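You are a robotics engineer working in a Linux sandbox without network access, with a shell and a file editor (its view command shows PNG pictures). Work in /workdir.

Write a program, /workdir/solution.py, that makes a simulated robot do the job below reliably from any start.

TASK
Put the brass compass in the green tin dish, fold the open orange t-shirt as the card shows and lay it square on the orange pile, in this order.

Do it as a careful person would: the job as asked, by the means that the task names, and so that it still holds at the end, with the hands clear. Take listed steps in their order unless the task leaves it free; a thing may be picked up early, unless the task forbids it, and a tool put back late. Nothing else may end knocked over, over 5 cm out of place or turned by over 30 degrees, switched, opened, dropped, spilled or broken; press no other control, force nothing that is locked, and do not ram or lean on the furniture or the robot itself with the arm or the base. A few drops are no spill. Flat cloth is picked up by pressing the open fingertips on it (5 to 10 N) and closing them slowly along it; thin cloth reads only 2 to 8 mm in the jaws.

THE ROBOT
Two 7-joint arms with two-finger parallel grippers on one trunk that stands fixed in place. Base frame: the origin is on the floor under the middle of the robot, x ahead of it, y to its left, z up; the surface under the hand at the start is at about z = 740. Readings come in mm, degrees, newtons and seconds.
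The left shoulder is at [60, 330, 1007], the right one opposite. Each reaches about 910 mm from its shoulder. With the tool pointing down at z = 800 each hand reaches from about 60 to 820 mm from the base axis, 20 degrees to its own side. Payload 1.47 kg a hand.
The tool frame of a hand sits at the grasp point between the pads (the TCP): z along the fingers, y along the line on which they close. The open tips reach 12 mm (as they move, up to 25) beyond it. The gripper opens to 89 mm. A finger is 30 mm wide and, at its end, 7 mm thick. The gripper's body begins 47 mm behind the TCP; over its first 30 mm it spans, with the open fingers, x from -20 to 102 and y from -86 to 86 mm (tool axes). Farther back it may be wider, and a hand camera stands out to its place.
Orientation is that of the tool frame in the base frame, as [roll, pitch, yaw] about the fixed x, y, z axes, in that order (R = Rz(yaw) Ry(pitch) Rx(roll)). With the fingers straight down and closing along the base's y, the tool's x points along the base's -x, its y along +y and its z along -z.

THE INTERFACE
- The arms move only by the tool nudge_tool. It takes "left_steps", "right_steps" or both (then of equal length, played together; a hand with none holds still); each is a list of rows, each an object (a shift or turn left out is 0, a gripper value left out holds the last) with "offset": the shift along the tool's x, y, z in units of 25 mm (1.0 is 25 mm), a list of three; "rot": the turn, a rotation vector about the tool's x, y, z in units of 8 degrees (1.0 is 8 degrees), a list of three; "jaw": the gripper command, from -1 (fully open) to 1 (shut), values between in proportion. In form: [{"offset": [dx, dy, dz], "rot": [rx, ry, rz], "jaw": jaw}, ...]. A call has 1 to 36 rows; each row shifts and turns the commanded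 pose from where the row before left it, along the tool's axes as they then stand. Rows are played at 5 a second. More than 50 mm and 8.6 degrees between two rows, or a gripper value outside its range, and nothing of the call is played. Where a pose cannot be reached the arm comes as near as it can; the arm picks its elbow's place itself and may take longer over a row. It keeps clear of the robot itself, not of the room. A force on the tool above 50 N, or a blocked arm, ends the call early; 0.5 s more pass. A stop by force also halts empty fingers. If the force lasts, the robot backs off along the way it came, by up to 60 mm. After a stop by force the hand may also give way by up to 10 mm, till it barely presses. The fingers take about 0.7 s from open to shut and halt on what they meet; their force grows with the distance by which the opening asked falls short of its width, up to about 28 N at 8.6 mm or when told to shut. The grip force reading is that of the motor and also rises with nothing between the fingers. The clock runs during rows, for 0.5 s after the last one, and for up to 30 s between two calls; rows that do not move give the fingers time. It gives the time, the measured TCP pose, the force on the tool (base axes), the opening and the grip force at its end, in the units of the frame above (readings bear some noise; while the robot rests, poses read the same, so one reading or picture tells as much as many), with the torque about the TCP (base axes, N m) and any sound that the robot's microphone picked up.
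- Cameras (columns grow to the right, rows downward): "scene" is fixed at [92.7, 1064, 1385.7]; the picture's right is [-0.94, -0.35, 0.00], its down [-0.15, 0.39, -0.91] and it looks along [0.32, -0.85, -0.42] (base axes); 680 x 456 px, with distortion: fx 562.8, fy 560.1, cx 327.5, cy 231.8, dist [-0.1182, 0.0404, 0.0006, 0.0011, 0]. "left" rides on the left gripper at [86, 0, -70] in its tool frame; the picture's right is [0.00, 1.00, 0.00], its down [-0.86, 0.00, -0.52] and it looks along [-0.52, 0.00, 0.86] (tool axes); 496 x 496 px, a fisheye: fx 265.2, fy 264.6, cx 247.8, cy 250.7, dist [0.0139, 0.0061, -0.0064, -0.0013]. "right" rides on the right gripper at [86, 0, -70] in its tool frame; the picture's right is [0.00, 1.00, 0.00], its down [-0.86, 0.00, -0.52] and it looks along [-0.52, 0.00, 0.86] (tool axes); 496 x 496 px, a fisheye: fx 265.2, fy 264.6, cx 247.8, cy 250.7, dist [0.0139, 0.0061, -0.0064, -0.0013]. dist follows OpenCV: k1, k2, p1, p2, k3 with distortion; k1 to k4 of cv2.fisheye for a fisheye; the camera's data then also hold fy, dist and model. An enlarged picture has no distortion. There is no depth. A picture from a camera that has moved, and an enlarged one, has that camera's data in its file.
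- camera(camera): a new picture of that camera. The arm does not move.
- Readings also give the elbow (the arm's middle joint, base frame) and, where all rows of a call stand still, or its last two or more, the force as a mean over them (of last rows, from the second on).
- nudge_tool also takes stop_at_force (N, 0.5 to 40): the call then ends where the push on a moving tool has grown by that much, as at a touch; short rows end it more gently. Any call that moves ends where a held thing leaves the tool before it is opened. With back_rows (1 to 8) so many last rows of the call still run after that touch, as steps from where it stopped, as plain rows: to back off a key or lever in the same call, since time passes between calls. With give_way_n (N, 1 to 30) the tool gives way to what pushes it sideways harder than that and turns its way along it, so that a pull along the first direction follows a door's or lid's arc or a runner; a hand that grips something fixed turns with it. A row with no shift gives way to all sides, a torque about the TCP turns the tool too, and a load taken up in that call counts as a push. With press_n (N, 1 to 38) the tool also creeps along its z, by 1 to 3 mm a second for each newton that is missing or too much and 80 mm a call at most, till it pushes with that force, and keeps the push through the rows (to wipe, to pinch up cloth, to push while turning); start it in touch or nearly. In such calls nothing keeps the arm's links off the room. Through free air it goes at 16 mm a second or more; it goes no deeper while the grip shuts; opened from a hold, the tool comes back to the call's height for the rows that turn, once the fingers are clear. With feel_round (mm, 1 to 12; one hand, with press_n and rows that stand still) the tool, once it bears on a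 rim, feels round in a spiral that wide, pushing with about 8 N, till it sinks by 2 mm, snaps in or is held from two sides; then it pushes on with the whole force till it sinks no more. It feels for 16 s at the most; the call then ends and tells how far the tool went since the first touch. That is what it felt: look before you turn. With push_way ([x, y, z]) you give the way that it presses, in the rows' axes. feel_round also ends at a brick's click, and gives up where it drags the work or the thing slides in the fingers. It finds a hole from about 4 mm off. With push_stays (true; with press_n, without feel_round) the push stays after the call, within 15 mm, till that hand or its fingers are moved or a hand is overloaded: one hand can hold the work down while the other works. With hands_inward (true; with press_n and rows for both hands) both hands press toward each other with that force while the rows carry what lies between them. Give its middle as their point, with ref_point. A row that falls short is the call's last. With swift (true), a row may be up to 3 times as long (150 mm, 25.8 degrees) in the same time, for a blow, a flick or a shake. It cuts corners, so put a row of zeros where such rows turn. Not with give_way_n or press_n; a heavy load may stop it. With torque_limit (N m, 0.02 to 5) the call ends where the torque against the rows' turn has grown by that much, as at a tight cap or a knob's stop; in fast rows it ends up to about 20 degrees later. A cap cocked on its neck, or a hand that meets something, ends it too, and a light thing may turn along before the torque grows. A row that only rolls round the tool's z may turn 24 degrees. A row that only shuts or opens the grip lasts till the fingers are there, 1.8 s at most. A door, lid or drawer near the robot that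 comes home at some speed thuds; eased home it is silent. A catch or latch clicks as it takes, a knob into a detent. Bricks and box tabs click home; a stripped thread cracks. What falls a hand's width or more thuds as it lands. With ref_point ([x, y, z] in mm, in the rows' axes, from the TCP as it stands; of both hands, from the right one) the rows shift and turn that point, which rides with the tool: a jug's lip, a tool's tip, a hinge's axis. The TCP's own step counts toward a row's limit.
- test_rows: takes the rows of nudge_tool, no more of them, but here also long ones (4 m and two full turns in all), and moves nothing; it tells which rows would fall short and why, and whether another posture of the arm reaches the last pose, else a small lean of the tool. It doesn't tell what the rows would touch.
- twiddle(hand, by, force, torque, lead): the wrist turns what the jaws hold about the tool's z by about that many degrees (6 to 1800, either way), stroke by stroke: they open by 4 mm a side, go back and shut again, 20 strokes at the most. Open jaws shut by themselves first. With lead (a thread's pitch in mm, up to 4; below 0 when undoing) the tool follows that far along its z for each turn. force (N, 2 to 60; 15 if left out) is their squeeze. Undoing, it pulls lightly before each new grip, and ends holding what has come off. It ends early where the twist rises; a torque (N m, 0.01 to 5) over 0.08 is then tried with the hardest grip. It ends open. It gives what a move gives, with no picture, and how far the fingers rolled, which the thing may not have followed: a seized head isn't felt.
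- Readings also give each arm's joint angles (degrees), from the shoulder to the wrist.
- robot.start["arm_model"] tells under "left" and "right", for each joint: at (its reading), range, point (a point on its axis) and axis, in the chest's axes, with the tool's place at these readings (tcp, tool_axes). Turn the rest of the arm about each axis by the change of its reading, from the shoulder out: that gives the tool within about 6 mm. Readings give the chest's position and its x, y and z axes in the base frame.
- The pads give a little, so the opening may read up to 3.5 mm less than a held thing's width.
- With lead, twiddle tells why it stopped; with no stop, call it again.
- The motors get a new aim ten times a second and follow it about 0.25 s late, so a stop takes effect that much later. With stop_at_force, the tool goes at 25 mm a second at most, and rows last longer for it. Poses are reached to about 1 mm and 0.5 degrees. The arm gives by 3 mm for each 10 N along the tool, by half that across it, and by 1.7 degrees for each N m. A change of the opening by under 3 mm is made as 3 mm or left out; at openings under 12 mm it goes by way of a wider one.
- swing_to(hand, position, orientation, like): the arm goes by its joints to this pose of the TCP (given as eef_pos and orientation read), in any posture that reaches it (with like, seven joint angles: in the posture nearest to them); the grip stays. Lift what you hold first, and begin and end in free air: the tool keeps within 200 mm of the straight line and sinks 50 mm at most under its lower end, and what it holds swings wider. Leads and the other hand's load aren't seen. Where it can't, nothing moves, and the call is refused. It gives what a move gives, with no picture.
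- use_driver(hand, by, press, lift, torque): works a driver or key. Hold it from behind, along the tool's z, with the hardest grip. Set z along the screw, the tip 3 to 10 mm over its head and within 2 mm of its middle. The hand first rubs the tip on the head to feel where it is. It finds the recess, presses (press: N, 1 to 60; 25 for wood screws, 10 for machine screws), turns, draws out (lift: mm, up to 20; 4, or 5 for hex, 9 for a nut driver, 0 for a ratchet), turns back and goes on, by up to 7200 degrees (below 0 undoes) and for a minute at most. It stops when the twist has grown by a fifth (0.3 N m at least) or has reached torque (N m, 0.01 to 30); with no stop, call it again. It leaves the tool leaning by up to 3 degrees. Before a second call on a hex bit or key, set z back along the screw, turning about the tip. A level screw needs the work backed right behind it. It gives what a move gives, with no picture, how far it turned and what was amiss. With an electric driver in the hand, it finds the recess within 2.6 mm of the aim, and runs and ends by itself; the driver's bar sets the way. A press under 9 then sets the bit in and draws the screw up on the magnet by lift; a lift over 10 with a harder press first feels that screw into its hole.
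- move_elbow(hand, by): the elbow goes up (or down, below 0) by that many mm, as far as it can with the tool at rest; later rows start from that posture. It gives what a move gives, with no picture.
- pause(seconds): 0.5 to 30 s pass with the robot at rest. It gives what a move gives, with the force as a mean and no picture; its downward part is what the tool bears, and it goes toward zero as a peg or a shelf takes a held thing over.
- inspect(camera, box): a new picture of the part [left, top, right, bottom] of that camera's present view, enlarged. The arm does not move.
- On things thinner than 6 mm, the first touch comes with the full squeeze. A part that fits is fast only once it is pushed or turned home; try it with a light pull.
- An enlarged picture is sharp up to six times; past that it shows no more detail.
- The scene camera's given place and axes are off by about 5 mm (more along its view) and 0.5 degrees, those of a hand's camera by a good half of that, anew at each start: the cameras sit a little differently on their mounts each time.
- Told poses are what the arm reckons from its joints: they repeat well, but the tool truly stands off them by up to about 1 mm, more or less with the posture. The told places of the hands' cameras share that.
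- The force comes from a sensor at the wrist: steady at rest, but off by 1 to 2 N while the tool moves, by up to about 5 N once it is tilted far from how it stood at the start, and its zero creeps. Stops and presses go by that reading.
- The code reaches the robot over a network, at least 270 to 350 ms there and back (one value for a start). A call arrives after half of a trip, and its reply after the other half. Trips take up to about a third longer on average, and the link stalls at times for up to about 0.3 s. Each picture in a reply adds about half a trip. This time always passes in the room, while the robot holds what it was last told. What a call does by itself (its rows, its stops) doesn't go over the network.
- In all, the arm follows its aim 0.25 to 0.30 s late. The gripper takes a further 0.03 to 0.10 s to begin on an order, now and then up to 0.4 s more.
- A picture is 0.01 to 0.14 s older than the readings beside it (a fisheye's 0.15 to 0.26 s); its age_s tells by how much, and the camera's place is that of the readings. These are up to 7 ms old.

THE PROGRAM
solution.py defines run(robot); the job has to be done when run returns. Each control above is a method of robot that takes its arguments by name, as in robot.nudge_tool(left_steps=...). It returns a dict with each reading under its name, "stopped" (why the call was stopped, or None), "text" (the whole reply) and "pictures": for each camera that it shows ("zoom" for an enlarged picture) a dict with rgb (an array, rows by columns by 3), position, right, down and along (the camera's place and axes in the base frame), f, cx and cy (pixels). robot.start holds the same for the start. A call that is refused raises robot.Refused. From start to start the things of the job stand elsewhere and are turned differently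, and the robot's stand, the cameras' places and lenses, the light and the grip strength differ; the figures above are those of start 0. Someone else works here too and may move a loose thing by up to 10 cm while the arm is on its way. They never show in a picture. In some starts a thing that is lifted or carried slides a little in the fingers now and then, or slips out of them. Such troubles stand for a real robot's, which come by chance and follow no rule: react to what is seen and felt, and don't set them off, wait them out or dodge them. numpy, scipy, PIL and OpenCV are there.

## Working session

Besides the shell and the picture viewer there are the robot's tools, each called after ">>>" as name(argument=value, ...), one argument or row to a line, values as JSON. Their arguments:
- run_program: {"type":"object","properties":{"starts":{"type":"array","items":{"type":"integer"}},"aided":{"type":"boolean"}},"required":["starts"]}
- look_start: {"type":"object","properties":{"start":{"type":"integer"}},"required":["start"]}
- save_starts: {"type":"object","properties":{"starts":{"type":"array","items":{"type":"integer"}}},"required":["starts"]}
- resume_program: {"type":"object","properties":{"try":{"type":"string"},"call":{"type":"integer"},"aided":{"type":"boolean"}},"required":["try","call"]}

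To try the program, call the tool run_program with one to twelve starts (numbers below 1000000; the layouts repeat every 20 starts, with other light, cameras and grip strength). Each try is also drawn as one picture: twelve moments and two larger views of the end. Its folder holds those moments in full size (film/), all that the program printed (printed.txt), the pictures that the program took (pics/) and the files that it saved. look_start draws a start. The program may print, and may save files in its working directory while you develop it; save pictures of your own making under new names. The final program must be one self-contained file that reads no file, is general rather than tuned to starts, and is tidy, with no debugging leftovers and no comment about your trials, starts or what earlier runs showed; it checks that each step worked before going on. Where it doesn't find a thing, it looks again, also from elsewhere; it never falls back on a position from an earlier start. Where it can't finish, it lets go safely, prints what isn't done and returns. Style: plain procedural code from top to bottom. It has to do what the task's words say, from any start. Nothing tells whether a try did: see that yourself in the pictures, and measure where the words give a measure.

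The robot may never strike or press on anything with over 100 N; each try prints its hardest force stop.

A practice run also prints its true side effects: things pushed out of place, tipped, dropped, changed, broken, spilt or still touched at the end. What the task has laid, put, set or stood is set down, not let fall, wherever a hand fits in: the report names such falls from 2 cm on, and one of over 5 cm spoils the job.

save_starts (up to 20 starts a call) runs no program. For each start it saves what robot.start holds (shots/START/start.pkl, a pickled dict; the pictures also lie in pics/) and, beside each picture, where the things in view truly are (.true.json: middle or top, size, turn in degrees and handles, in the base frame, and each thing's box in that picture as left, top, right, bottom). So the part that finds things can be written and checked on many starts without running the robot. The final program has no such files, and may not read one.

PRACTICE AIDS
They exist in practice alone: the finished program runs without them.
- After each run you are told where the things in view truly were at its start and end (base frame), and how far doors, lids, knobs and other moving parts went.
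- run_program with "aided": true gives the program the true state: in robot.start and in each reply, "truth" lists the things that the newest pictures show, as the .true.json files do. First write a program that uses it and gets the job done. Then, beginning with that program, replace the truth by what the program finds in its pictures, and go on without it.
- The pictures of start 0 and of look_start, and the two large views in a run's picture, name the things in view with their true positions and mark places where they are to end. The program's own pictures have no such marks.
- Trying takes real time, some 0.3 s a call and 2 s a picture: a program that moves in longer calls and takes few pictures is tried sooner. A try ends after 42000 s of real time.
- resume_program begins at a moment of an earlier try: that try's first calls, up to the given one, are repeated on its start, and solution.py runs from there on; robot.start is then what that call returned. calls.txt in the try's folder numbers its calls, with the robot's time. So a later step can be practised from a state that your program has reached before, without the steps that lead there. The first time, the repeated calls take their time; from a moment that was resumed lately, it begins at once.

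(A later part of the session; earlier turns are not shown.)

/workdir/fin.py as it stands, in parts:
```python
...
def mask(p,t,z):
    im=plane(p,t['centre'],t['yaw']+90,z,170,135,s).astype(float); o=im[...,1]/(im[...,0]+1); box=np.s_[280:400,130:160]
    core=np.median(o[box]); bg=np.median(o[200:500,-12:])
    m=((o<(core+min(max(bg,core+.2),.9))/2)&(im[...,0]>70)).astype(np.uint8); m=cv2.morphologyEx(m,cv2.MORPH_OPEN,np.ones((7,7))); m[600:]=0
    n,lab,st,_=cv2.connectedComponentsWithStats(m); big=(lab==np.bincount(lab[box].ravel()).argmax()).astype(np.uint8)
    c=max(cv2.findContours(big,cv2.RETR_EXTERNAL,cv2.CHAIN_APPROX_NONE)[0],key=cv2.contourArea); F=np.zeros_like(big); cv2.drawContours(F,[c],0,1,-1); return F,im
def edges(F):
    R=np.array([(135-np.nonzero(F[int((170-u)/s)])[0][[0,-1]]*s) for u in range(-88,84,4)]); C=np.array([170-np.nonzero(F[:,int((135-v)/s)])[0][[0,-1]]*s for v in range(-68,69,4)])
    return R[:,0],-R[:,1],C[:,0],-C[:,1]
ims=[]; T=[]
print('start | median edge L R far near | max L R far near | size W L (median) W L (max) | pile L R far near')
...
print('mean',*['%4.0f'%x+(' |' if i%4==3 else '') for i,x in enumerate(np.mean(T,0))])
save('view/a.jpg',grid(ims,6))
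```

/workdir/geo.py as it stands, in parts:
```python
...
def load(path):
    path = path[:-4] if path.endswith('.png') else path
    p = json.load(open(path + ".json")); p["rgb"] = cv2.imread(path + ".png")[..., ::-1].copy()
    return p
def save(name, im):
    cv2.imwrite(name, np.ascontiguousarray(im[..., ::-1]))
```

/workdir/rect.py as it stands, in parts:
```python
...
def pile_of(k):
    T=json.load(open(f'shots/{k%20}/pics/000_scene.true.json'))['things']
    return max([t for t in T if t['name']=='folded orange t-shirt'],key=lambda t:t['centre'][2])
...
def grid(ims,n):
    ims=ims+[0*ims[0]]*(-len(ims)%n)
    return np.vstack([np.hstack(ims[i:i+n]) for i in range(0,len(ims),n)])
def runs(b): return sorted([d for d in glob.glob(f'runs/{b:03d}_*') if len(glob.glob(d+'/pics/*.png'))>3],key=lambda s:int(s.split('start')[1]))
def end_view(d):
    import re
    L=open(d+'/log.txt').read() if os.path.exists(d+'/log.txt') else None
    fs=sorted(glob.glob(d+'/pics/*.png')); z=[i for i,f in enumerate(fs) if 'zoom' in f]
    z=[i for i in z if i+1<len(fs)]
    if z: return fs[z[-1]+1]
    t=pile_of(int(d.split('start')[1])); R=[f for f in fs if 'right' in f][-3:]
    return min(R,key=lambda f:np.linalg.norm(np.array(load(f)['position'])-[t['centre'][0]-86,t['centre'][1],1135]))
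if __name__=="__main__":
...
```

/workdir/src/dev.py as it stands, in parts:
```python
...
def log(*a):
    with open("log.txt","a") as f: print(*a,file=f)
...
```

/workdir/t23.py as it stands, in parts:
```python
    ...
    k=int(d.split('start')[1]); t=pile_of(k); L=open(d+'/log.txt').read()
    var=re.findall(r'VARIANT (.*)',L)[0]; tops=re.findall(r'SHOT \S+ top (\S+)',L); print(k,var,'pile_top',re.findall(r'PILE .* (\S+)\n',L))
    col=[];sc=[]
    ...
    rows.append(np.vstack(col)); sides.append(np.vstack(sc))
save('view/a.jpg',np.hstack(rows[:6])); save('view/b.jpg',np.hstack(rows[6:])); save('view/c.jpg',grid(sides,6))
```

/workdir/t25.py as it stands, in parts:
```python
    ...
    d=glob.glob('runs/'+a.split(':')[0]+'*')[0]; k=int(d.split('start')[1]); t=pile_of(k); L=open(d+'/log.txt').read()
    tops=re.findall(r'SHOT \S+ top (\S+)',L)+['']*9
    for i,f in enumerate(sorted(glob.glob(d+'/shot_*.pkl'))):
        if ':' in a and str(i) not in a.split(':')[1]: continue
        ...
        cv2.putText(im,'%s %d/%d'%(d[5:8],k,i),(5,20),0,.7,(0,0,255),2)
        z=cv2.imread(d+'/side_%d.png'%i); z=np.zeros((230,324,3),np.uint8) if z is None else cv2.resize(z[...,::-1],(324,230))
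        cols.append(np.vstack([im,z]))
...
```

>>> run_program(
  starts=[272,273,274,275,276,277,278,279,280,281,282,283],
  aided=true,
)

```text
start 272: the program ran to its end; ended at 184 s after 83 calls; force stops 0; side effects: none; picture: runs/040_start272/film.png
truly, at the start (base frame, mm): brass compass middle [363.0, -168.0, 791.0], turned -82.0 degrees; compass dish top [604.0, -73.0, 744.0], turned -71.0 degrees; orange t-shirt middle [471.0, 266.0, 742.0], its own corners (two of the hem, then the upper outer ends) [[221.0, 403.0, 742.0], [262.0, 72.0, 742.0], [616.0, 29.0, 743.0], [554.0, 530.0, 743.0]], the middle of its top edge [672.0, 290.0, 742.0], 100% lying open; folded orange t-shirt middle [366.0, -174.0, 771.0], turned -106.0 degrees; folded orange t-shirt middle [376.0, -173.0, 750.0], turned -108.0 degrees; green tin dish middle [604.0, -73.0, 750.0], turned -71.0 degrees; folding card middle [794.0, -1.0, 873.0], turned -87.0 degrees
truly, at the end (base frame, mm): brass compass middle [603.0, -73.0, 753.0], turned -62.0 degrees; compass dish top [604.0, -73.0, 744.0], turned -71.0 degrees; orange t-shirt middle [361.0, -172.0, 795.0], its own corners (two of the hem, then the upper outer ends) [[460.0, -200.0, 792.0], [460.0, -221.0, 790.0], [404.0, -168.0, 802.0], [401.0, -188.0, 795.0]], the middle of its top edge [463.0, -206.0, 795.0], 25% lying open; folded orange t-shirt middle [366.0, -174.0, 771.0], turned -106.0 degrees; folded orange t-shirt middle [376.0, -173.0, 750.0], turned -108.0 degrees; green tin dish middle [604.0, -73.0, 750.0], turned -71.0 degrees
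Done: the compass is in the dish and the folded t-shirt lies on the pile.

start 273: the program ran to its end; ended at 203 s after 90 calls; force stops 0; side effects: none; picture: runs/040_start273/film.png
truly, at the start (base frame, mm): brass compass middle [422.0, -116.0, 791.0], turned -86.0 degrees; compass dish top [644.0, -216.0, 744.0], turned -84.0 degrees; orange t-shirt middle [521.0, 266.0, 742.0], its own corners (two of the hem, then the upper outer ends) [[271.0, 403.0, 742.0], [311.0, 72.0, 742.0], [666.0, 29.0, 743.0], [604.0, 531.0, 743.0]], the middle of its top edge [722.0, 291.0, 742.0], 100% lying open; folded orange t-shirt middle [425.0, -122.0, 771.0], turned -110.0 degrees; folded orange t-shirt middle [434.0, -119.0, 750.0], turned -113.0 degrees; green tin dish middle [644.0, -216.0, 750.0], turned -84.0 degrees; folding card middle [826.0, -103.0, 873.0], turned -89.0 degrees
truly, at the end (base frame, mm): brass compass middle [644.0, -217.0, 753.0], turned -79.0 degrees; compass dish top [644.0, -216.0, 744.0], turned -84.0 degrees; orange t-shirt middle [417.0, -119.0, 794.0], its own corners (two of the hem, then the upper outer ends) [[527.0, -148.0, 792.0], [505.0, -188.0, 791.0], [470.0, -109.0, 790.0], [450.0, -140.0, 792.0]], the middle of its top edge [514.0, -149.0, 792.0], 27% lying open; folded orange t-shirt middle [424.0, -122.0, 771.0], turned -110.0 degrees; folded orange t-shirt middle [434.0, -119.0, 750.0], turned -113.0 degrees; green tin dish middle [644.0, -216.0, 750.0], turned -84.0 degrees
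Done: the compass is in the dish and the folded t-shirt lies on the pile.

start 274: the program ran to its end; ended at 182 s after 83 calls; force stops 0; side effects: none; picture: runs/040_start274/film.png
truly, at the start (base frame, mm): brass compass middle [344.0, -270.0, 791.0], turned -66.0 degrees; compass dish top [600.0, -254.0, 744.0], turned -98.0 degrees; orange t-shirt middle [471.0, 166.0, 742.0], its own corners (two of the hem, then the upper outer ends) [[221.0, 303.0, 742.0], [262.0, -28.0, 742.0], [616.0, -71.0, 743.0], [554.0, 430.0, 743.0]], the middle of its top edge [672.0, 191.0, 742.0], 100% lying open; folded orange t-shirt middle [349.0, -275.0, 771.0], turned -89.0 degrees; folded orange t-shirt middle [359.0, -272.0, 750.0], turned -92.0 degrees; green tin dish middle [600.0, -254.0, 750.0], turned -98.0 degrees
truly, at the end (base frame, mm): brass compass middle [599.0, -252.0, 753.0], turned -71.0 degrees; compass dish top [600.0, -254.0, 744.0], turned -98.0 degrees; orange t-shirt middle [342.0, -271.0, 796.0], its own corners (two of the hem, then the upper outer ends) [[450.0, -254.0, 796.0], [458.0, -299.0, 791.0], [351.0, -302.0, 809.0], [377.0, -254.0, 794.0]], the middle of its top edge [444.0, -261.0, 801.0], 24% lying open; folded orange t-shirt middle [349.0, -275.0, 771.0], turned -89.0 degrees; folded orange t-shirt middle [359.0, -272.0, 750.0], turned -92.0 degrees; green tin dish middle [600.0, -254.0, 750.0], turned -98.0 degrees; folding card middle [793.0, -130.0, 873.0], turned -91.0 degrees
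Done: the compass is in the dish and the folded t-shirt lies on the pile.

start 275: the program ran to its end; ended at 182 s after 83 calls; force stops 0; side effects: none; picture: runs/040_start275/film.png
truly, at the start (base frame, mm): brass compass middle [350.0, -144.0, 791.0], turned -60.0 degrees; compass dish top [571.0, -125.0, 744.0], turned -91.0 degrees; orange t-shirt middle [471.0, 266.0, 742.0], its own corners (two of the hem, then the upper outer ends) [[221.0, 403.0, 742.0], [261.0, 72.0, 742.0], [616.0, 29.0, 743.0], [554.0, 530.0, 743.0]], the middle of its top edge [672.0, 291.0, 742.0], 100% lying open; green tin dish middle [571.0, -125.0, 750.0], turned -91.0 degrees; folding card middle [785.0, -31.0, 873.0], turned -87.0 degrees; folded orange t-shirt middle [356.0, -148.0, 771.0], turned -84.0 degrees; folded orange t-shirt middle [368.0, -140.0, 750.0], turned -86.0 degrees
truly, at the end (base frame, mm): brass compass middle [573.0, -125.0, 753.0], turned -61.0 degrees; compass dish top [571.0, -125.0, 744.0], turned -91.0 degrees; orange t-shirt middle [349.0, -147.0, 795.0], its own corners (two of the hem, then the upper outer ends) [[450.0, -115.0, 791.0], [459.0, -163.0, 790.0], [389.0, -114.0, 790.0], [379.0, -160.0, 793.0]], the middle of its top edge [456.0, -122.0, 791.0], 26% lying open; folded orange t-shirt middle [356.0, -148.0, 771.0], turned -84.0 degrees; folded orange t-shirt middle [368.0, -140.0, 750.0], turned -86.0 degrees; green tin dish middle [571.0, -125.0, 750.0], turned -91.0 degrees
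Done: the compass is in the dish and the folded t-shirt lies on the pile.

start 276: the program ran to its end; ended at 186 s after 83 calls; force stops 0; side effects: none; picture: runs/040_start276/film.png
truly, at the start (base frame, mm): brass compass middle [388.0, -221.0, 791.0], turned -63.0 degrees; compass dish top [609.0, -144.0, 744.0], turned -98.0 degrees; orange t-shirt middle [471.0, 216.0, 742.0], its own corners (two of the hem, then the upper outer ends) [[221.0, 353.0, 742.0], [262.0, 22.0, 742.0], [616.0, -21.0, 743.0], [554.0, 480.0, 743.0]], the middle of its top edge [672.0, 241.0, 742.0], 100% lying open; folded orange t-shirt middle [393.0, -226.0, 771.0], turned -87.0 degrees; folded orange t-shirt middle [404.0, -220.0, 750.0], turned -90.0 degrees; green tin dish middle [609.0, -144.0, 750.0], turned -98.0 degrees; folding card middle [788.0, -76.0, 873.0], turned -87.0 degrees
truly, at the end (base frame, mm): brass compass middle [612.0, -141.0, 753.0], turned -72.0 degrees; compass dish top [609.0, -144.0, 744.0], turned -98.0 degrees; orange t-shirt middle [390.0, -226.0, 795.0], its own corners (two of the hem, then the upper outer ends) [[495.0, -211.0, 791.0], [498.0, -239.0, 794.0], [442.0, -191.0, 792.0], [426.0, -248.0, 794.0]], the middle of its top edge [497.0, -218.0, 794.0], 25% lying open; folded orange t-shirt middle [393.0, -226.0, 771.0], turned -87.0 degrees; folded orange t-shirt middle [404.0, -220.0, 750.0], turned -90.0 degrees; green tin dish middle [609.0, -144.0, 750.0], turned -98.0 degrees
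Done: the compass is in the dish and the folded t-shirt lies on the pile.

start 277: the program ran to its end; ended at 204 s after 90 calls; force stops 0; side effects: none; picture: runs/040_start277/film.png
truly, at the start (base frame, mm): brass compass middle [338.0, -149.0, 791.0], turned -63.0 degrees; compass dish top [570.0, -192.0, 744.0], turned -78.0 degrees; orange t-shirt middle [471.0, 266.0, 742.0], its own corners (two of the hem, then the upper outer ends) [[221.0, 403.0, 742.0], [261.0, 72.0, 742.0], [616.0, 29.0, 743.0], [554.0, 530.0, 743.0]], the middle of its top edge [672.0, 291.0, 742.0], 100% lying open; folded orange t-shirt middle [343.0, -154.0, 771.0], turned -87.0 degrees; folded orange t-shirt middle [354.0, -148.0, 750.0], turned -89.0 degrees; green tin dish middle [570.0, -192.0, 750.0], turned -78.0 degrees; folding card middle [784.0, -101.0, 873.0], turned -92.0 degrees
truly, at the end (base frame, mm): brass compass middle [569.0, -192.0, 753.0], turned -50.0 degrees; compass dish top [570.0, -192.0, 744.0], turned -78.0 degrees; orange t-shirt middle [336.0, -154.0, 794.0], its own corners (two of the hem, then the upper outer ends) [[445.0, -121.0, 790.0], [442.0, -171.0, 792.0], [379.0, -170.0, 797.0], [366.0, -121.0, 791.0]], the middle of its top edge [442.0, -150.0, 790.0], 26% lying open; folded orange t-shirt middle [343.0, -154.0, 771.0], turned -87.0 degrees; folded orange t-shirt middle [354.0, -148.0, 750.0], turned -89.0 degrees; green tin dish middle [570.0, -192.0, 750.0], turned -78.0 degrees; folding card middle [784.0, -101.0, 873.0], turned -92.0 degrees
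Done: the compass is in the dish and the folded t-shirt lies on the pile.

start 278: the program ran to its end; ended at 192 s after 90 calls; force stops 0; side effects: none; picture: runs/040_start278/film.png
truly, at the start (base frame, mm): brass compass middle [426.0, -194.0, 791.0], turned -72.0 degrees; compass dish top [647.0, -200.0, 744.0], turned -102.0 degrees; orange t-shirt middle [521.0, 166.0, 742.0], its own corners (two of the hem, then the upper outer ends) [[271.0, 303.0, 742.0], [312.0, -28.0, 742.0], [666.0, -71.0, 743.0], [604.0, 431.0, 743.0]], the middle of its top edge [722.0, 191.0, 742.0], 100% lying open; folded orange t-shirt middle [431.0, -200.0, 771.0], turned -96.0 degrees; folded orange t-shirt middle [441.0, -202.0, 750.0], turned -99.0 degrees; green tin dish middle [647.0, -200.0, 750.0], turned -102.0 degrees
truly, at the end (base frame, mm): brass compass middle [644.0, -202.0, 753.0], turned -85.0 degrees; compass dish top [647.0, -200.0, 744.0], turned -102.0 degrees; orange t-shirt middle [424.0, -202.0, 795.0], its own corners (two of the hem, then the upper outer ends) [[530.0, -202.0, 797.0], [531.0, -251.0, 789.0], [428.0, -215.0, 805.0], [465.0, -178.0, 791.0]], the middle of its top edge [532.0, -212.0, 798.0], 24% lying open; folded orange t-shirt middle [431.0, -200.0, 771.0], turned -96.0 degrees; folded orange t-shirt middle [441.0, -203.0, 750.0], turned -99.0 degrees; green tin dish middle [647.0, -200.0, 750.0], turned -102.0 degrees
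Done: the compass is in the dish and the folded t-shirt lies on the pile.

start 279: the program ran to its end; ended at 183 s after 83 calls; force stops 0; side effects: none; picture: runs/040_start279/film.png
truly, at the start (base frame, mm): brass compass middle [378.0, -155.0, 791.0], turned -56.0 degrees; compass dish top [594.0, -264.0, 744.0], turned -96.0 degrees; orange t-shirt middle [471.0, 216.0, 742.0], its own corners (two of the hem, then the upper outer ends) [[221.0, 353.0, 742.0], [262.0, 22.0, 742.0], [616.0, -21.0, 743.0], [554.0, 480.0, 743.0]], the middle of its top edge [672.0, 241.0, 742.0], 100% lying open; folded orange t-shirt middle [383.0, -159.0, 771.0], turned -80.0 degrees; folded orange t-shirt middle [394.0, -147.0, 750.0], turned -82.0 degrees; green tin dish middle [594.0, -264.0, 750.0], turned -96.0 degrees; folding card middle [787.0, -142.0, 873.0], turned -88.0 degrees
truly, at the end (base frame, mm): brass compass middle [594.0, -266.0, 753.0], turned -63.0 degrees; compass dish top [594.0, -264.0, 744.0], turned -96.0 degrees; orange t-shirt middle [376.0, -160.0, 794.0], its own corners (two of the hem, then the upper outer ends) [[480.0, -124.0, 791.0], [488.0, -165.0, 794.0], [405.0, -118.0, 804.0], [414.0, -169.0, 793.0]], the middle of its top edge [481.0, -139.0, 793.0], 26% lying open; folded orange t-shirt middle [383.0, -159.0, 771.0], turned -80.0 degrees; folded orange t-shirt middle [394.0, -147.0, 750.0], turned -82.0 degrees; green tin dish middle [594.0, -264.0, 750.0], turned -96.0 degrees; folding card middle [787.0, -142.0, 873.0], turned -88.0 degrees
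Done: the compass is in the dish and the folded t-shirt lies on the pile.

start 280: the program ran to its end; ended at 185 s after 83 calls; force stops 0; side effects: none; picture: runs/040_start280/film.png
truly, at the start (base frame, mm): brass compass middle [410.0, -119.0, 791.0], turned -60.0 degrees; compass dish top [671.0, -208.0, 744.0], turned -109.0 degrees; orange t-shirt middle [503.0, 269.0, 742.0], its own corners (two of the hem, then the upper outer ends) [[253.0, 406.0, 742.0], [293.0, 76.0, 742.0], [647.0, 32.0, 743.0], [586.0, 533.0, 743.0]], the middle of its top edge [704.0, 293.0, 742.0], 100% lying open; folded orange t-shirt middle [415.0, -123.0, 771.0], turned -83.0 degrees; folded orange t-shirt middle [427.0, -115.0, 750.0], turned -86.0 degrees; folding card middle [853.0, 77.0, 873.0], turned -90.0 degrees
truly, at the end (base frame, mm): brass compass middle [674.0, -207.0, 753.0], turned -78.0 degrees; compass dish top [671.0, -208.0, 744.0], turned -109.0 degrees; orange t-shirt middle [405.0, -121.0, 794.0], its own corners (two of the hem, then the upper outer ends) [[510.0, -84.0, 791.0], [515.0, -134.0, 791.0], [452.0, -126.0, 800.0], [435.0, -119.0, 799.0]], the middle of its top edge [510.0, -104.0, 791.0], 26% lying open; folded orange t-shirt middle [415.0, -123.0, 771.0], turned -83.0 degrees; folded orange t-shirt middle [427.0, -115.0, 750.0], turned -86.0 degrees; green tin dish middle [671.0, -208.0, 750.0], turned -109.0 degrees
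Done: the compass is in the dish and the folded t-shirt lies on the pile.

start 281: the program ran to its end; ended at 183 s after 83 calls; force stops 0; side effects: none; picture: runs/040_start281/film.png
truly, at the start (base frame, mm): brass compass middle [354.0, -209.0, 791.0], turned -58.0 degrees; compass dish top [596.0, -239.0, 744.0], turned -113.0 degrees; orange t-shirt middle [471.0, 166.0, 742.0], its own corners (two of the hem, then the upper outer ends) [[221.0, 303.0, 742.0], [262.0, -28.0, 742.0], [616.0, -71.0, 743.0], [554.0, 430.0, 743.0]], the middle of its top edge [672.0, 191.0, 742.0], 100% lying open; folded orange t-shirt middle [359.0, -213.0, 771.0], turned -82.0 degrees; folded orange t-shirt middle [371.0, -202.0, 750.0], turned -84.0 degrees; green tin dish middle [596.0, -239.0, 750.0], turned -113.0 degrees; folding card middle [785.0, -140.0, 873.0], turned -92.0 degrees
truly, at the end (base frame, mm): brass compass middle [597.0, -239.0, 753.0], turned -81.0 degrees; compass dish top [596.0, -239.0, 744.0], turned -113.0 degrees; orange t-shirt middle [354.0, -211.0, 796.0], its own corners (two of the hem, then the upper outer ends) [[454.0, -178.0, 796.0], [469.0, -233.0, 794.0], [390.0, -154.0, 802.0], [396.0, -232.0, 794.0]], the middle of its top edge [460.0, -198.0, 797.0], 25% lying open; folded orange t-shirt middle [359.0, -213.0, 771.0], turned -82.0 degrees; folded orange t-shirt middle [371.0, -202.0, 750.0], turned -84.0 degrees; green tin dish middle [596.0, -239.0, 750.0], turned -113.0 degrees; folding card middle [785.0, -140.0, 873.0], turned -92.0 degrees
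Done: the compass is in the dish and the folded t-shirt lies on the pile.

start 282: the program ran to its end; ended at 191 s after 83 calls; force stops 0; side effects: none; picture: runs/040_start282/film.png
truly, at the start (base frame, mm): brass compass middle [425.0, -266.0, 791.0], turned -44.0 degrees; compass dish top [649.0, -274.0, 744.0], turned -80.0 degrees; orange t-shirt middle [512.0, 180.0, 742.0], its own corners (two of the hem, then the upper outer ends) [[262.0, 317.0, 742.0], [303.0, -14.0, 742.0], [657.0, -56.0, 743.0], [595.0, 444.0, 743.0]], the middle of its top edge [713.0, 205.0, 742.0], 100% lying open; folded orange t-shirt middle [431.0, -269.0, 771.0], turned -68.0 degrees; folded orange t-shirt middle [439.0, -261.0, 750.0], turned -70.0 degrees; green tin dish middle [649.0, -274.0, 750.0], turned -80.0 degrees
truly, at the end (base frame, mm): brass compass middle [650.0, -274.0, 753.0], turned -34.0 degrees; compass dish top [649.0, -274.0, 744.0], turned -80.0 degrees; orange t-shirt middle [424.0, -272.0, 795.0], its own corners (two of the hem, then the upper outer ends) [[510.0, -232.0, 801.0], [529.0, -248.0, 795.0], [452.0, -220.0, 790.0], [464.0, -279.0, 797.0]], the middle of its top edge [525.0, -228.0, 799.0], 24% lying open; folded orange t-shirt middle [431.0, -268.0, 771.0], turned -68.0 degrees; folded orange t-shirt middle [439.0, -261.0, 750.0], turned -70.0 degrees; green tin dish middle [649.0, -274.0, 750.0], turned -80.0 degrees
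Done: the compass is in the dish and the folded t-shirt lies on the pile.

start 283: the program ran to its end; ended at 199 s after 90 calls; force stops 0; side effects: none; picture: runs/040_start283/film.png
truly, at the start (base frame, mm): brass compass middle [445.0, -240.0, 791.0], turned -65.0 degrees; compass dish top [684.0, -304.0, 744.0], turned -92.0 degrees; orange t-shirt middle [553.0, 149.0, 742.0], its own corners (two of the hem, then the upper outer ends) [[304.0, 287.0, 742.0], [343.0, -43.0, 742.0], [696.0, -88.0, 743.0], [637.0, 413.0, 743.0]], the middle of its top edge [754.0, 173.0, 742.0], 100% lying open; folded orange t-shirt middle [450.0, -244.0, 771.0], turned -88.0 degrees; folded orange t-shirt middle [460.0, -240.0, 750.0], turned -91.0 degrees
truly, at the end (base frame, mm): brass compass middle [680.0, -307.0, 753.0], turned -67.0 degrees; compass dish top [684.0, -304.0, 744.0], turned -92.0 degrees; orange t-shirt middle [444.0, -241.0, 794.0], its own corners (two of the hem, then the upper outer ends) [[550.0, -211.0, 791.0], [554.0, -291.0, 792.0], [500.0, -192.0, 791.0], [477.0, -263.0, 792.0]], the middle of its top edge [548.0, -238.0, 788.0], 26% lying open; folded orange t-shirt middle [450.0, -244.0, 771.0], turned -88.0 degrees; folded orange t-shirt middle [460.0, -239.0, 750.0], turned -91.0 degrees; green tin dish middle [684.0, -304.0, 750.0], turned -92.0 degrees
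Done: the compass is in the dish and the folded t-shirt lies on the pile.
```

```bash
cd /workdir && cat > t29.py <<'E'
# t29.py BATCH: measure the dev shots (before / after pat)
import sys,warnings,pickle,re; warnings.simplefilter('ignore')
from rect import *
exec(open('fin.py').read().split("ims=[]; T=[]")[0])
ims=[]; sides=[]
for d in runs(int(sys.argv[1])):
    k=int(d.split('start')[1]); t=pile_of(k); L=open(d+'/log.txt').read()
    var=(re.findall(r'VARIANT (.*)',L)+[''])[0]; tops=re.findall(r'SHOT \S+ top (\S+)',L)+['']*3; S=re.findall(r'SIDES (.*)',L)
    fs=sorted(glob.glob(d+'/shot_*.pkl'))
    for i,f in enumerate(fs):
        p=pickle.load(open(f,'rb')); p={**p,**{a:np.array(p[a]) for a in('position','right','down','along')}}
        F,im=mask(p,t,797); E=edges(F); m=[np.median(x) for x in E]; M=[x.max() for x in E]
        print(k,var,i,'med %3.0f %3.0f max %3.0f %3.0f | W %3.0f Wmax %3.0f Wfold %3.0f| far %3.0f/%3.0f near %3.0f/%3.0f | out %2.0f | top %s'%(m[0],m[1],M[0],M[1],m[0]+m[1],M[0]+M[1],E[0][3]+E[1][3],m[2],M[2],m[3],M[3],max(np.array(M)-m),tops[i]),S[i][:62])
        im=cv2.resize(im.astype(np.uint8),None,fx=.6,fy=.6,interpolation=cv2.INTER_AREA); q=.6/s
        cv2.rectangle(im,(int((135-94.5)*q),int((170-114.5)*q)),(int((135+94.5)*q),int((170+114.5)*q)),(0,0,255),1); im=im[30:380].copy()
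        cv2.putText(im,'%d/%d %s'%(k,i,var),(5,20),0,.7,(0,0,255),2); ims.append(im)
        sides.append(cv2.resize(cv2.imread(d+'/side_%d.png'%i)[...,::-1],(324,230)))
save('view/a.jpg',grid(ims,6)); save('view/b.jpg',grid(sides,6))
E
python t29.py 40; grep -c REFUSED runs/040_*/log.txt | tr '\n' ' '
```

```text
272 V 73 0 med  82  83 max  85  91 | W 166 Wmax 176 Wfold 162| far 102/114 near 110/115 | out 12 | top 815.0 [[5.0, 11.0], [-2.0, 4.0], [-6.0, -6.0], [-6.0, 1.0]] [-41.220
273 V 75 0 med  90  88 max  97 100 | W 178 Wmax 198 Wfold 162| far 100/108 near 114/117 | out 12 | top 817.0 [[2.0, 5.0], [2.0, 6.0], [0.0, 6.0], [0.0, 8.0]] [-53.1025641 
273 V 75 1 med  89  87 max  93  97 | W 176 Wmax 190 Wfold 164| far 100/108 near 114/116 | out 10 | top 817.0 [[3.0, 5.0], [2.0, 7.0], [-2.0, 2.0], [0.0, 6.0]] [-51.6173044
274 V 73 0 med  86  80 max  90  82 | W 166 Wmax 172 Wfold 163| far 102/109 near 114/116 | out  8 | top 826.0 [[2.0, 8.0], [2.0, 6.0], [-6.0, -3.0], [-5.0, -4.0]] [-49.2820
275 V 75 0 med  84  83 max  91  86 | W 167 Wmax 177 Wfold 163| far 100/115 near 112/120 | out 15 | top 818.0 [[4.0, 12.0], [2.0, 5.0], [-6.0, -2.0], [-4.0, -3.0]] [-34.962
276 V 73 0 med  85  82 max  91  88 | W 166 Wmax 178 Wfold 163| far 108/122 near 108/110 | out 14 | top 815.0 [[7.0, 17.0], [-2.0, -0.0], [-6.0, -3.0], [-5.0, -1.0]] [-35.1
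277 V 75 0 med  84  88 max  90  93 | W 172 Wmax 183 Wfold 164| far 102/114 near 112/116 | out 13 | top 821.0 [[3.0, 10.0], [2.0, 8.0], [-6.0, -3.0], [2.0, 6.0]] [-47.65704
277 V 75 1 med  84  86 max  88  91 | W 170 Wmax 179 Wfold 164| far 103/116 near 112/116 | out 13 | top 821.0 [[4.0, 11.0], [2.0, 8.0], [-6.0, -4.0], [0.0, 4.0]] [-47.34605
278 V 73 0 med  82  88 max  82  98 | W 169 Wmax 181 Wfold 164| far 101/115 near 114/116 | out 14 | top 822.0 [[6.0, 10.0], [1.0, 3.0], [-6.0, -5.0], [-2.0, 6.0]] [-44.6654
278 V 73 1 med  82  88 max  83  94 | W 170 Wmax 177 Wfold 164| far 102/116 near 114/115 | out 14 | top 822.0 [[7.0, 11.0], [0.0, 2.0], [-5.0, -4.0], [-2.0, 3.0]] [-44.2348
279 V 75 0 med  86  86 max  90  92 | W 172 Wmax 182 Wfold 164| far 102/113 near 114/116 | out 11 | top 815.0 [[0.0, 7.0], [4.0, 7.0], [-4.0, -1.0], [-2.0, 1.0]] [-48.48489
280 V 75 0 med  88  82 max  94  84 | W 170 Wmax 178 Wfold 164| far  98/109 near 118/118 | out 11 | top 818.0 [[-0.0, 5.0], [7.0, 8.0], [-1.0, 2.0], [-6.0, -5.0]] [-56.5766
281 V 75 0 med  86  82 max  90  89 | W 168 Wmax 180 Wfold 164| far 107/118 near 112/116 | out 12 | top 818.0 [[7.0, 16.0], [-1.0, 1.0], [-5.0, -2.0], [-4.0, 0.0]] [-41.75 
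282 V 73 0 med  88  80 max  89  86 | W 168 Wmax 175 Wfold 165| far 103/118 near 114/124 | out 15 | top 816.0 [[6.0, 10.0], [2.0, 5.0], [-3.0, -2.0], [-6.0, -2.0]] [-42.280
283 V 75 0 med  90  85 max  96  98 | W 176 Wmax 195 Wfold 166| far 101/115 near 114/115 | out 14 | top 815.0 [[2.0, 11.0], [1.0, 4.0], [0.0, 5.0], [-2.0, 9.0]] [-40.300306
283 V 75 1 med  88  86 max  92 100 | W 174 Wmax 191 Wfold 166| far 100/115 near 113/116 | out 15 | top 815.0 [[2.0, 10.0], [2.0, 4.0], [-2.0, 0.0], [-2.0, 10.0]] [-45.2693
runs/040_start272/log.txt:0 runs/040_start273/log.txt:0 runs/040_start274/log.txt:0 runs/040_start275/log.txt:0 runs/040_start276/log.txt:0 runs/040_start277/log.txt:0 runs/040_start278/log.txt:0 runs/040_start279/log.txt:0 runs/040_start280/log.txt:0 runs/040_start281/log.txt:0 runs/040_start282/log.txt:0 runs/040_start283/log.txt:0 
```

View /workdir/view/a.jpg

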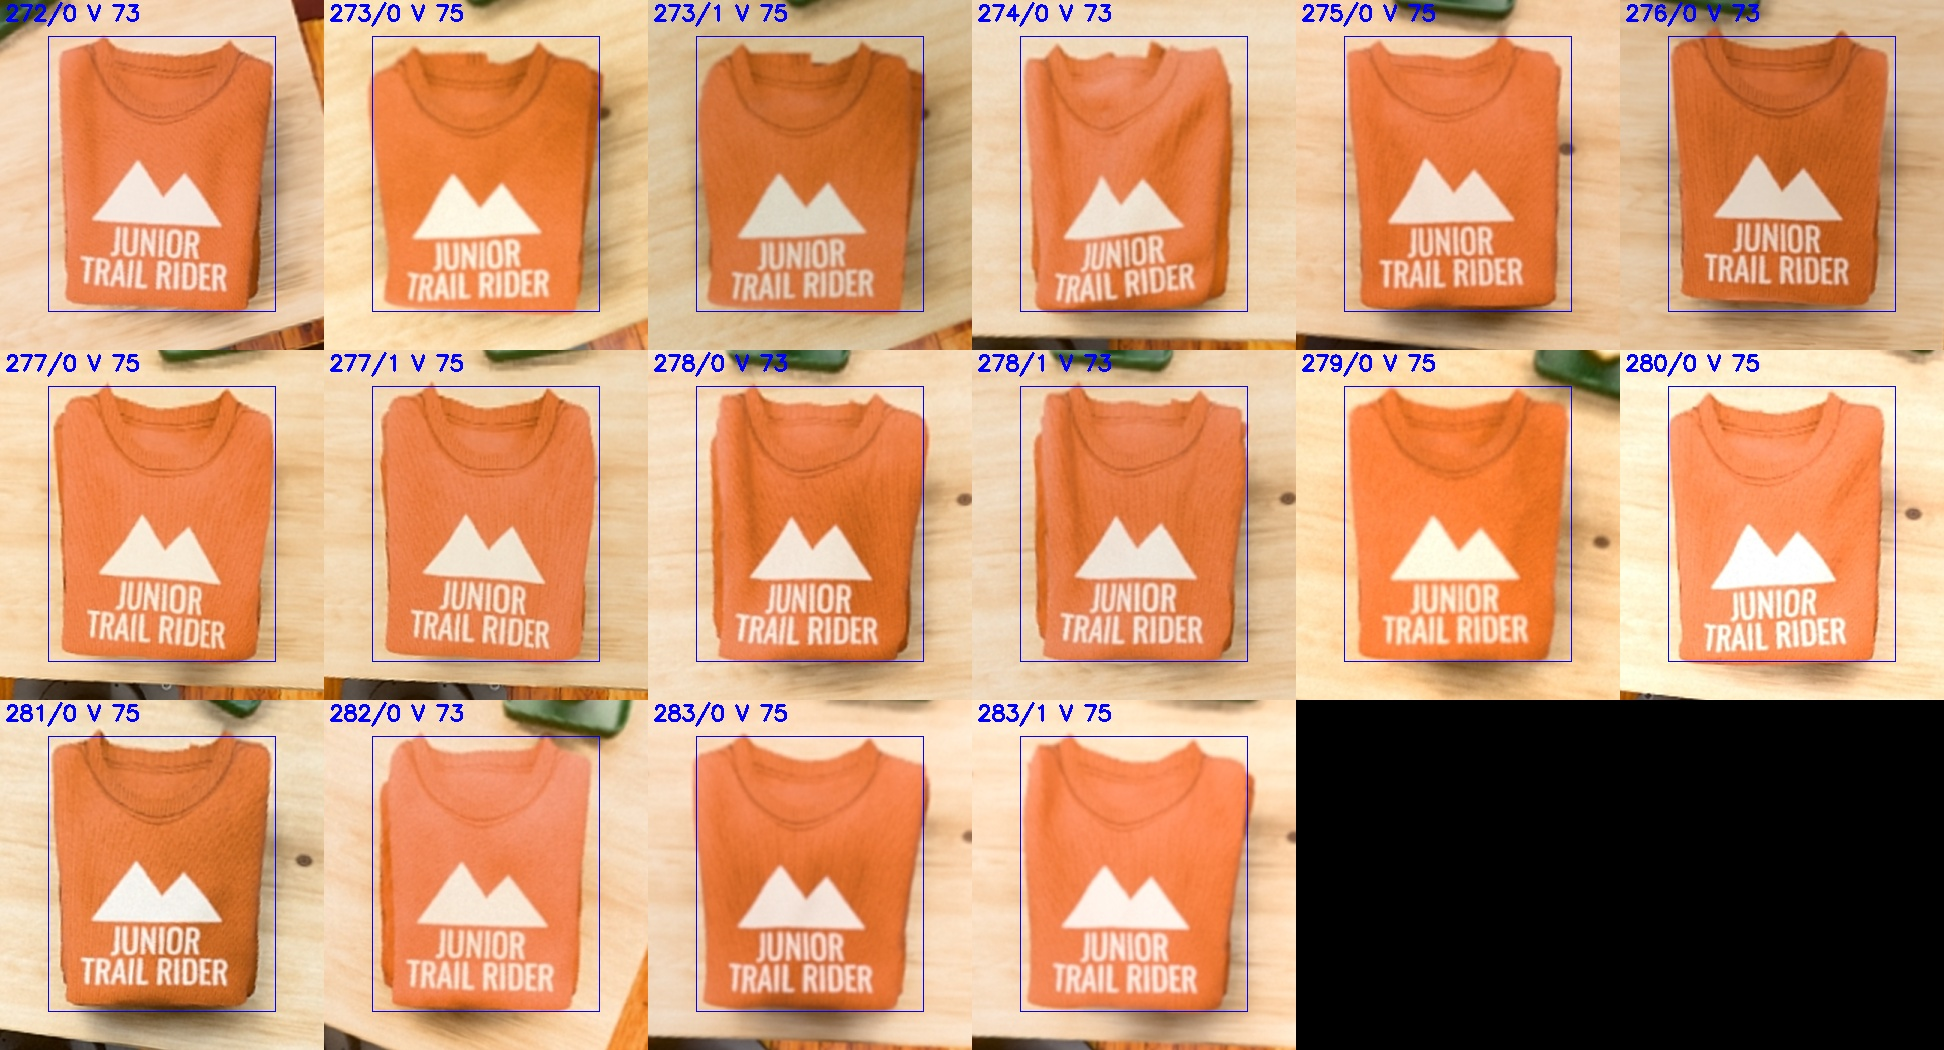

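View /workdir/view/b.jpg

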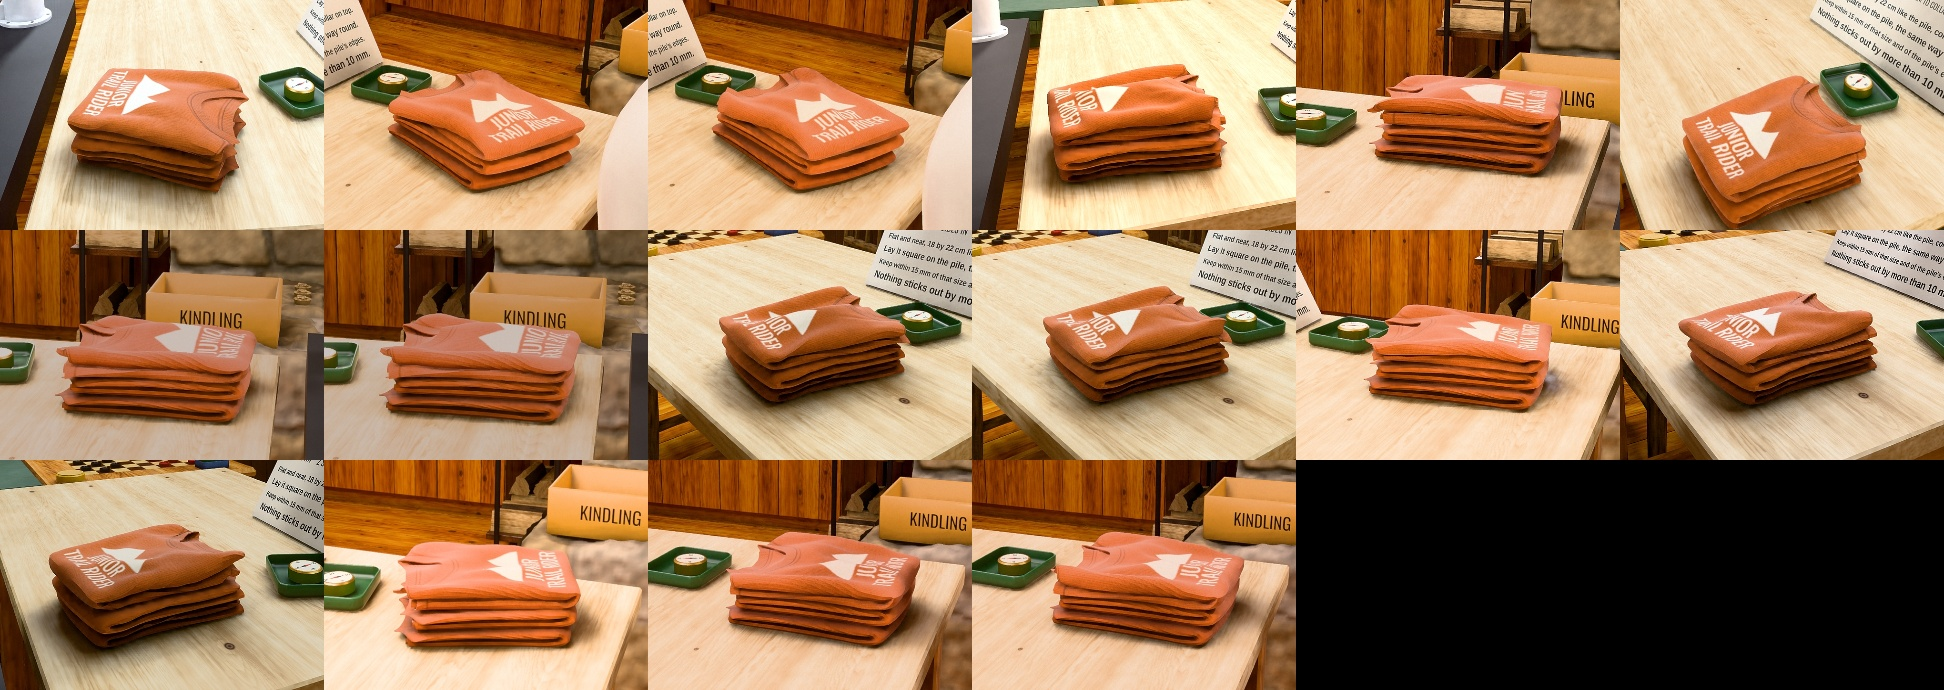

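```bash
cd /workdir; grep -h "   fit 2" runs/040_*/log.txt | awk '{$1=$1};1' | paste - - - | cut -c1-170; echo; grep -h "   fit 3" runs/040_*/log.txt | awk '{$1=$1};1' | paste - - - | cut -c1-170; head -c 1500 exp/c1.py; echo ...; head -c 1200 exp/d1.py
```

```text
fit 2 [-0.8 0.1 0.1] [0.69 1. ]	fit 2 [-0.6 0.4 -0.3] [0.88 0.99]	fit 2 [-3.1 -0.8 0.3] [1.81 0.93]
fit 2 [-0.4 0.4 0.1] [0.68 1. ]	fit 2 [ 0.8 -1.4 0.1] [0.9 1. ]	fit 2 [-2.4 -0.8 -0.1] [1.82 0.92]
fit 2 [ 1. -0.8 -0.1] [0.68 1. ]	fit 2 [ 0.1 -1. 0.1] [0.86 0.97]	fit 2 [-3.4 3.2 -0.6] [1.82 0.96]
fit 2 [-0.4 -0.4 0.3] [0.73 1. ]	fit 2 [ 1. -0.1 0.3] [0.9 0.99]	fit 2 [-2.8 -1.7 0.1] [1.74 0.89]
fit 2 [-0.6 -3.6 0.7] [0.68 1. ]	fit 2 [ 0.8 -4.6 0.8] [0.87 0.98]	fit 2 [-2.6 -2.5 0.3] [1.8 0.93]
fit 2 [-2.9 -0.9 0.5] [0.7 1. ]	fit 2 [-2.8 0.8 -0.4] [0.88 0.99]	fit 2 [-3.3 -0.4 0.1] [1.76 0.97]
fit 2 [-1.3 -2.9 0.4] [0.71 1. ]	fit 2 [-1.7 -0.8 -0.1] [0.9 0.98]	fit 2 [-5.6 0.4 -0.3] [1.81 0.96]
fit 2 [ 0.8 2.9 -0.6] [0.67 1. ]	fit 2 [-0.9 1.8 -0.6] [0.86 1. ]	fit 2 [-3.3 2.3 -0.8] [1.81 0.94]
fit 2 [ 1.2 1.4 -0.1] [0.7 0.97]	fit 2 [2. 0.8 0.1] [0.88 0.95]	fit 2 [-1. -2.2 0.2] [1.67 0.9 ]
fit 2 [ 0.7 -0.9 -0. ] [0.69 1. ]	fit 2 [-1.5 0.4 -0.5] [0.89 1. ]	fit 2 [-3.3 3.5 -0.5] [1.76 0.95]
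fit 2 [ 1.3 -0.6 -0. ] [0.69 1. ]	fit 2 [ 0.2 -0. -0.1] [0.9 0.99]	fit 2 [-2.8 3.1 -0.6] [1.76 0.89]
fit 2 [ 1.8 -2.7 0.1] [0.64 0.98]	fit 2 [ 3.9 -3.4 0.8] [0.83 0.94]	fit 2 [-3.8 1.6 -0.4] [1.79 0.88]

fit 3 [-0.4 0.2 0. ] [1.69 1. ]	fit 3 [-0.2 -0. -0.1] [1.88 1. ]	fit 3 [-1.9 -0.3 0.1] [2.81 0.95]
fit 3 [-0.2 0.2 0. ] [1.68 1. ]	fit 3 [ 0.4 -0.5 0. ] [1.9 1. ]	fit 3 [-1.7 -0.4 -0. ] [2.84 0.95]
fit 3 [ 0.2 -0.4 0. ] [1.68 1. ]	fit 3 [ 0. -0.3 0.1] [1.86 0.99]	fit 3 [-1.7 0.7 -0.2] [2.86 0.96]
fit 3 [-0.1 -0.1 0.1] [1.73 1. ]	fit 3 [ 0.6 -0.1 0.1] [1.9 0.99]	fit 3 [-1.4 -0.9 0.1] [2.76 0.95]
fit 3 [-0.1 -0.9 0.2] [1.68 1. ]	fit 3 [ 0. -1.2 0.2] [1.88 0.98]	fit 3 [-1.5 -1.4 0.2] [2.79 0.96]
fit 3 [-0.9 0. 0. ] [1.69 1. ]	fit 3 [-1.8 0.5 -0.2] [1.87 1. ]	fit 3 [-2.2 -0.2 -0. ] [2.79 0.98]
fit 3 [-0.4 -1. 0.1] [1.71 1. ]	fit 3 [-1.2 -0.1 -0.1] [1.9 0.99]	fit 3 [-2.5 0.1 -0.1] [2.84 0.97]
fit 3 [ 0.5 0.4 -0.1] [1.68 1. ]	fit 3 [-0.5 0.9 -0.3] [1.86 1. ]	fit 3 [-1.9 0.7 -0.2] [2.83 0.97]
fit 3 [0.5 0. 0. ] [1.7 0.99]	fit 3 [1.3 0.2 0.1] [1.84 0.97]	fit 3 [-1. -1.1 0.1] [2.61 0.94]
fit 3 [ 0.1 -0.3 -0. ] [1.69 1. ]	fit 3 [-0.8 0.4 -0.3] [1.89 1. ]	fit 3 [-2.2 3.1 -0.5] [2.78 0.96]
fit 3 [ 0.2 -0.1 0. ] [1.69 1. ]	fit 3 [ 0.1 0. -0.1] [1.9 0.99]	fit 3 [-1.4 3.1 -0.5] [2.76 0.91]
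fit 3 [ 0.2 -1. 0.1] [1.61 0.99]	fit 3 [ 1.6 -1.2 0.3] [1.79 0.96]	fit 3 [-2.2 -0.1 -0.1] [2.79 0.92]
def feel_pile_top(robot,pile): raise Unfinished("dev: stop after the compass")
...
def run(robot):
    begin(robot); k=layout(robot); print("layout",k)
    F,a=shirt_frame(robot.start)
    swing("right",[400,-180,1000],ori(0),[25,-15,0,125,0,70,-152])
    compass(robot)
    ve=max(-200,room(robot.start,F)+60); print("ve",round(ve))
    ready(a)
    side(F,a,-90,-1,ve+90+190,190,175,dz=45,du=-8,pics=False)
    F=shifted(F,-8,ve+90-10)
    side(F,a,90,1,170,170,165,dz=45,pics=False)
    lean=[0,5,10][k%3]; print("lean",lean)
    across(a,lean)
    last(F,a,top_pile(robot.start),lean=lean,dz=45,pics=False)
    cam("scene")
```

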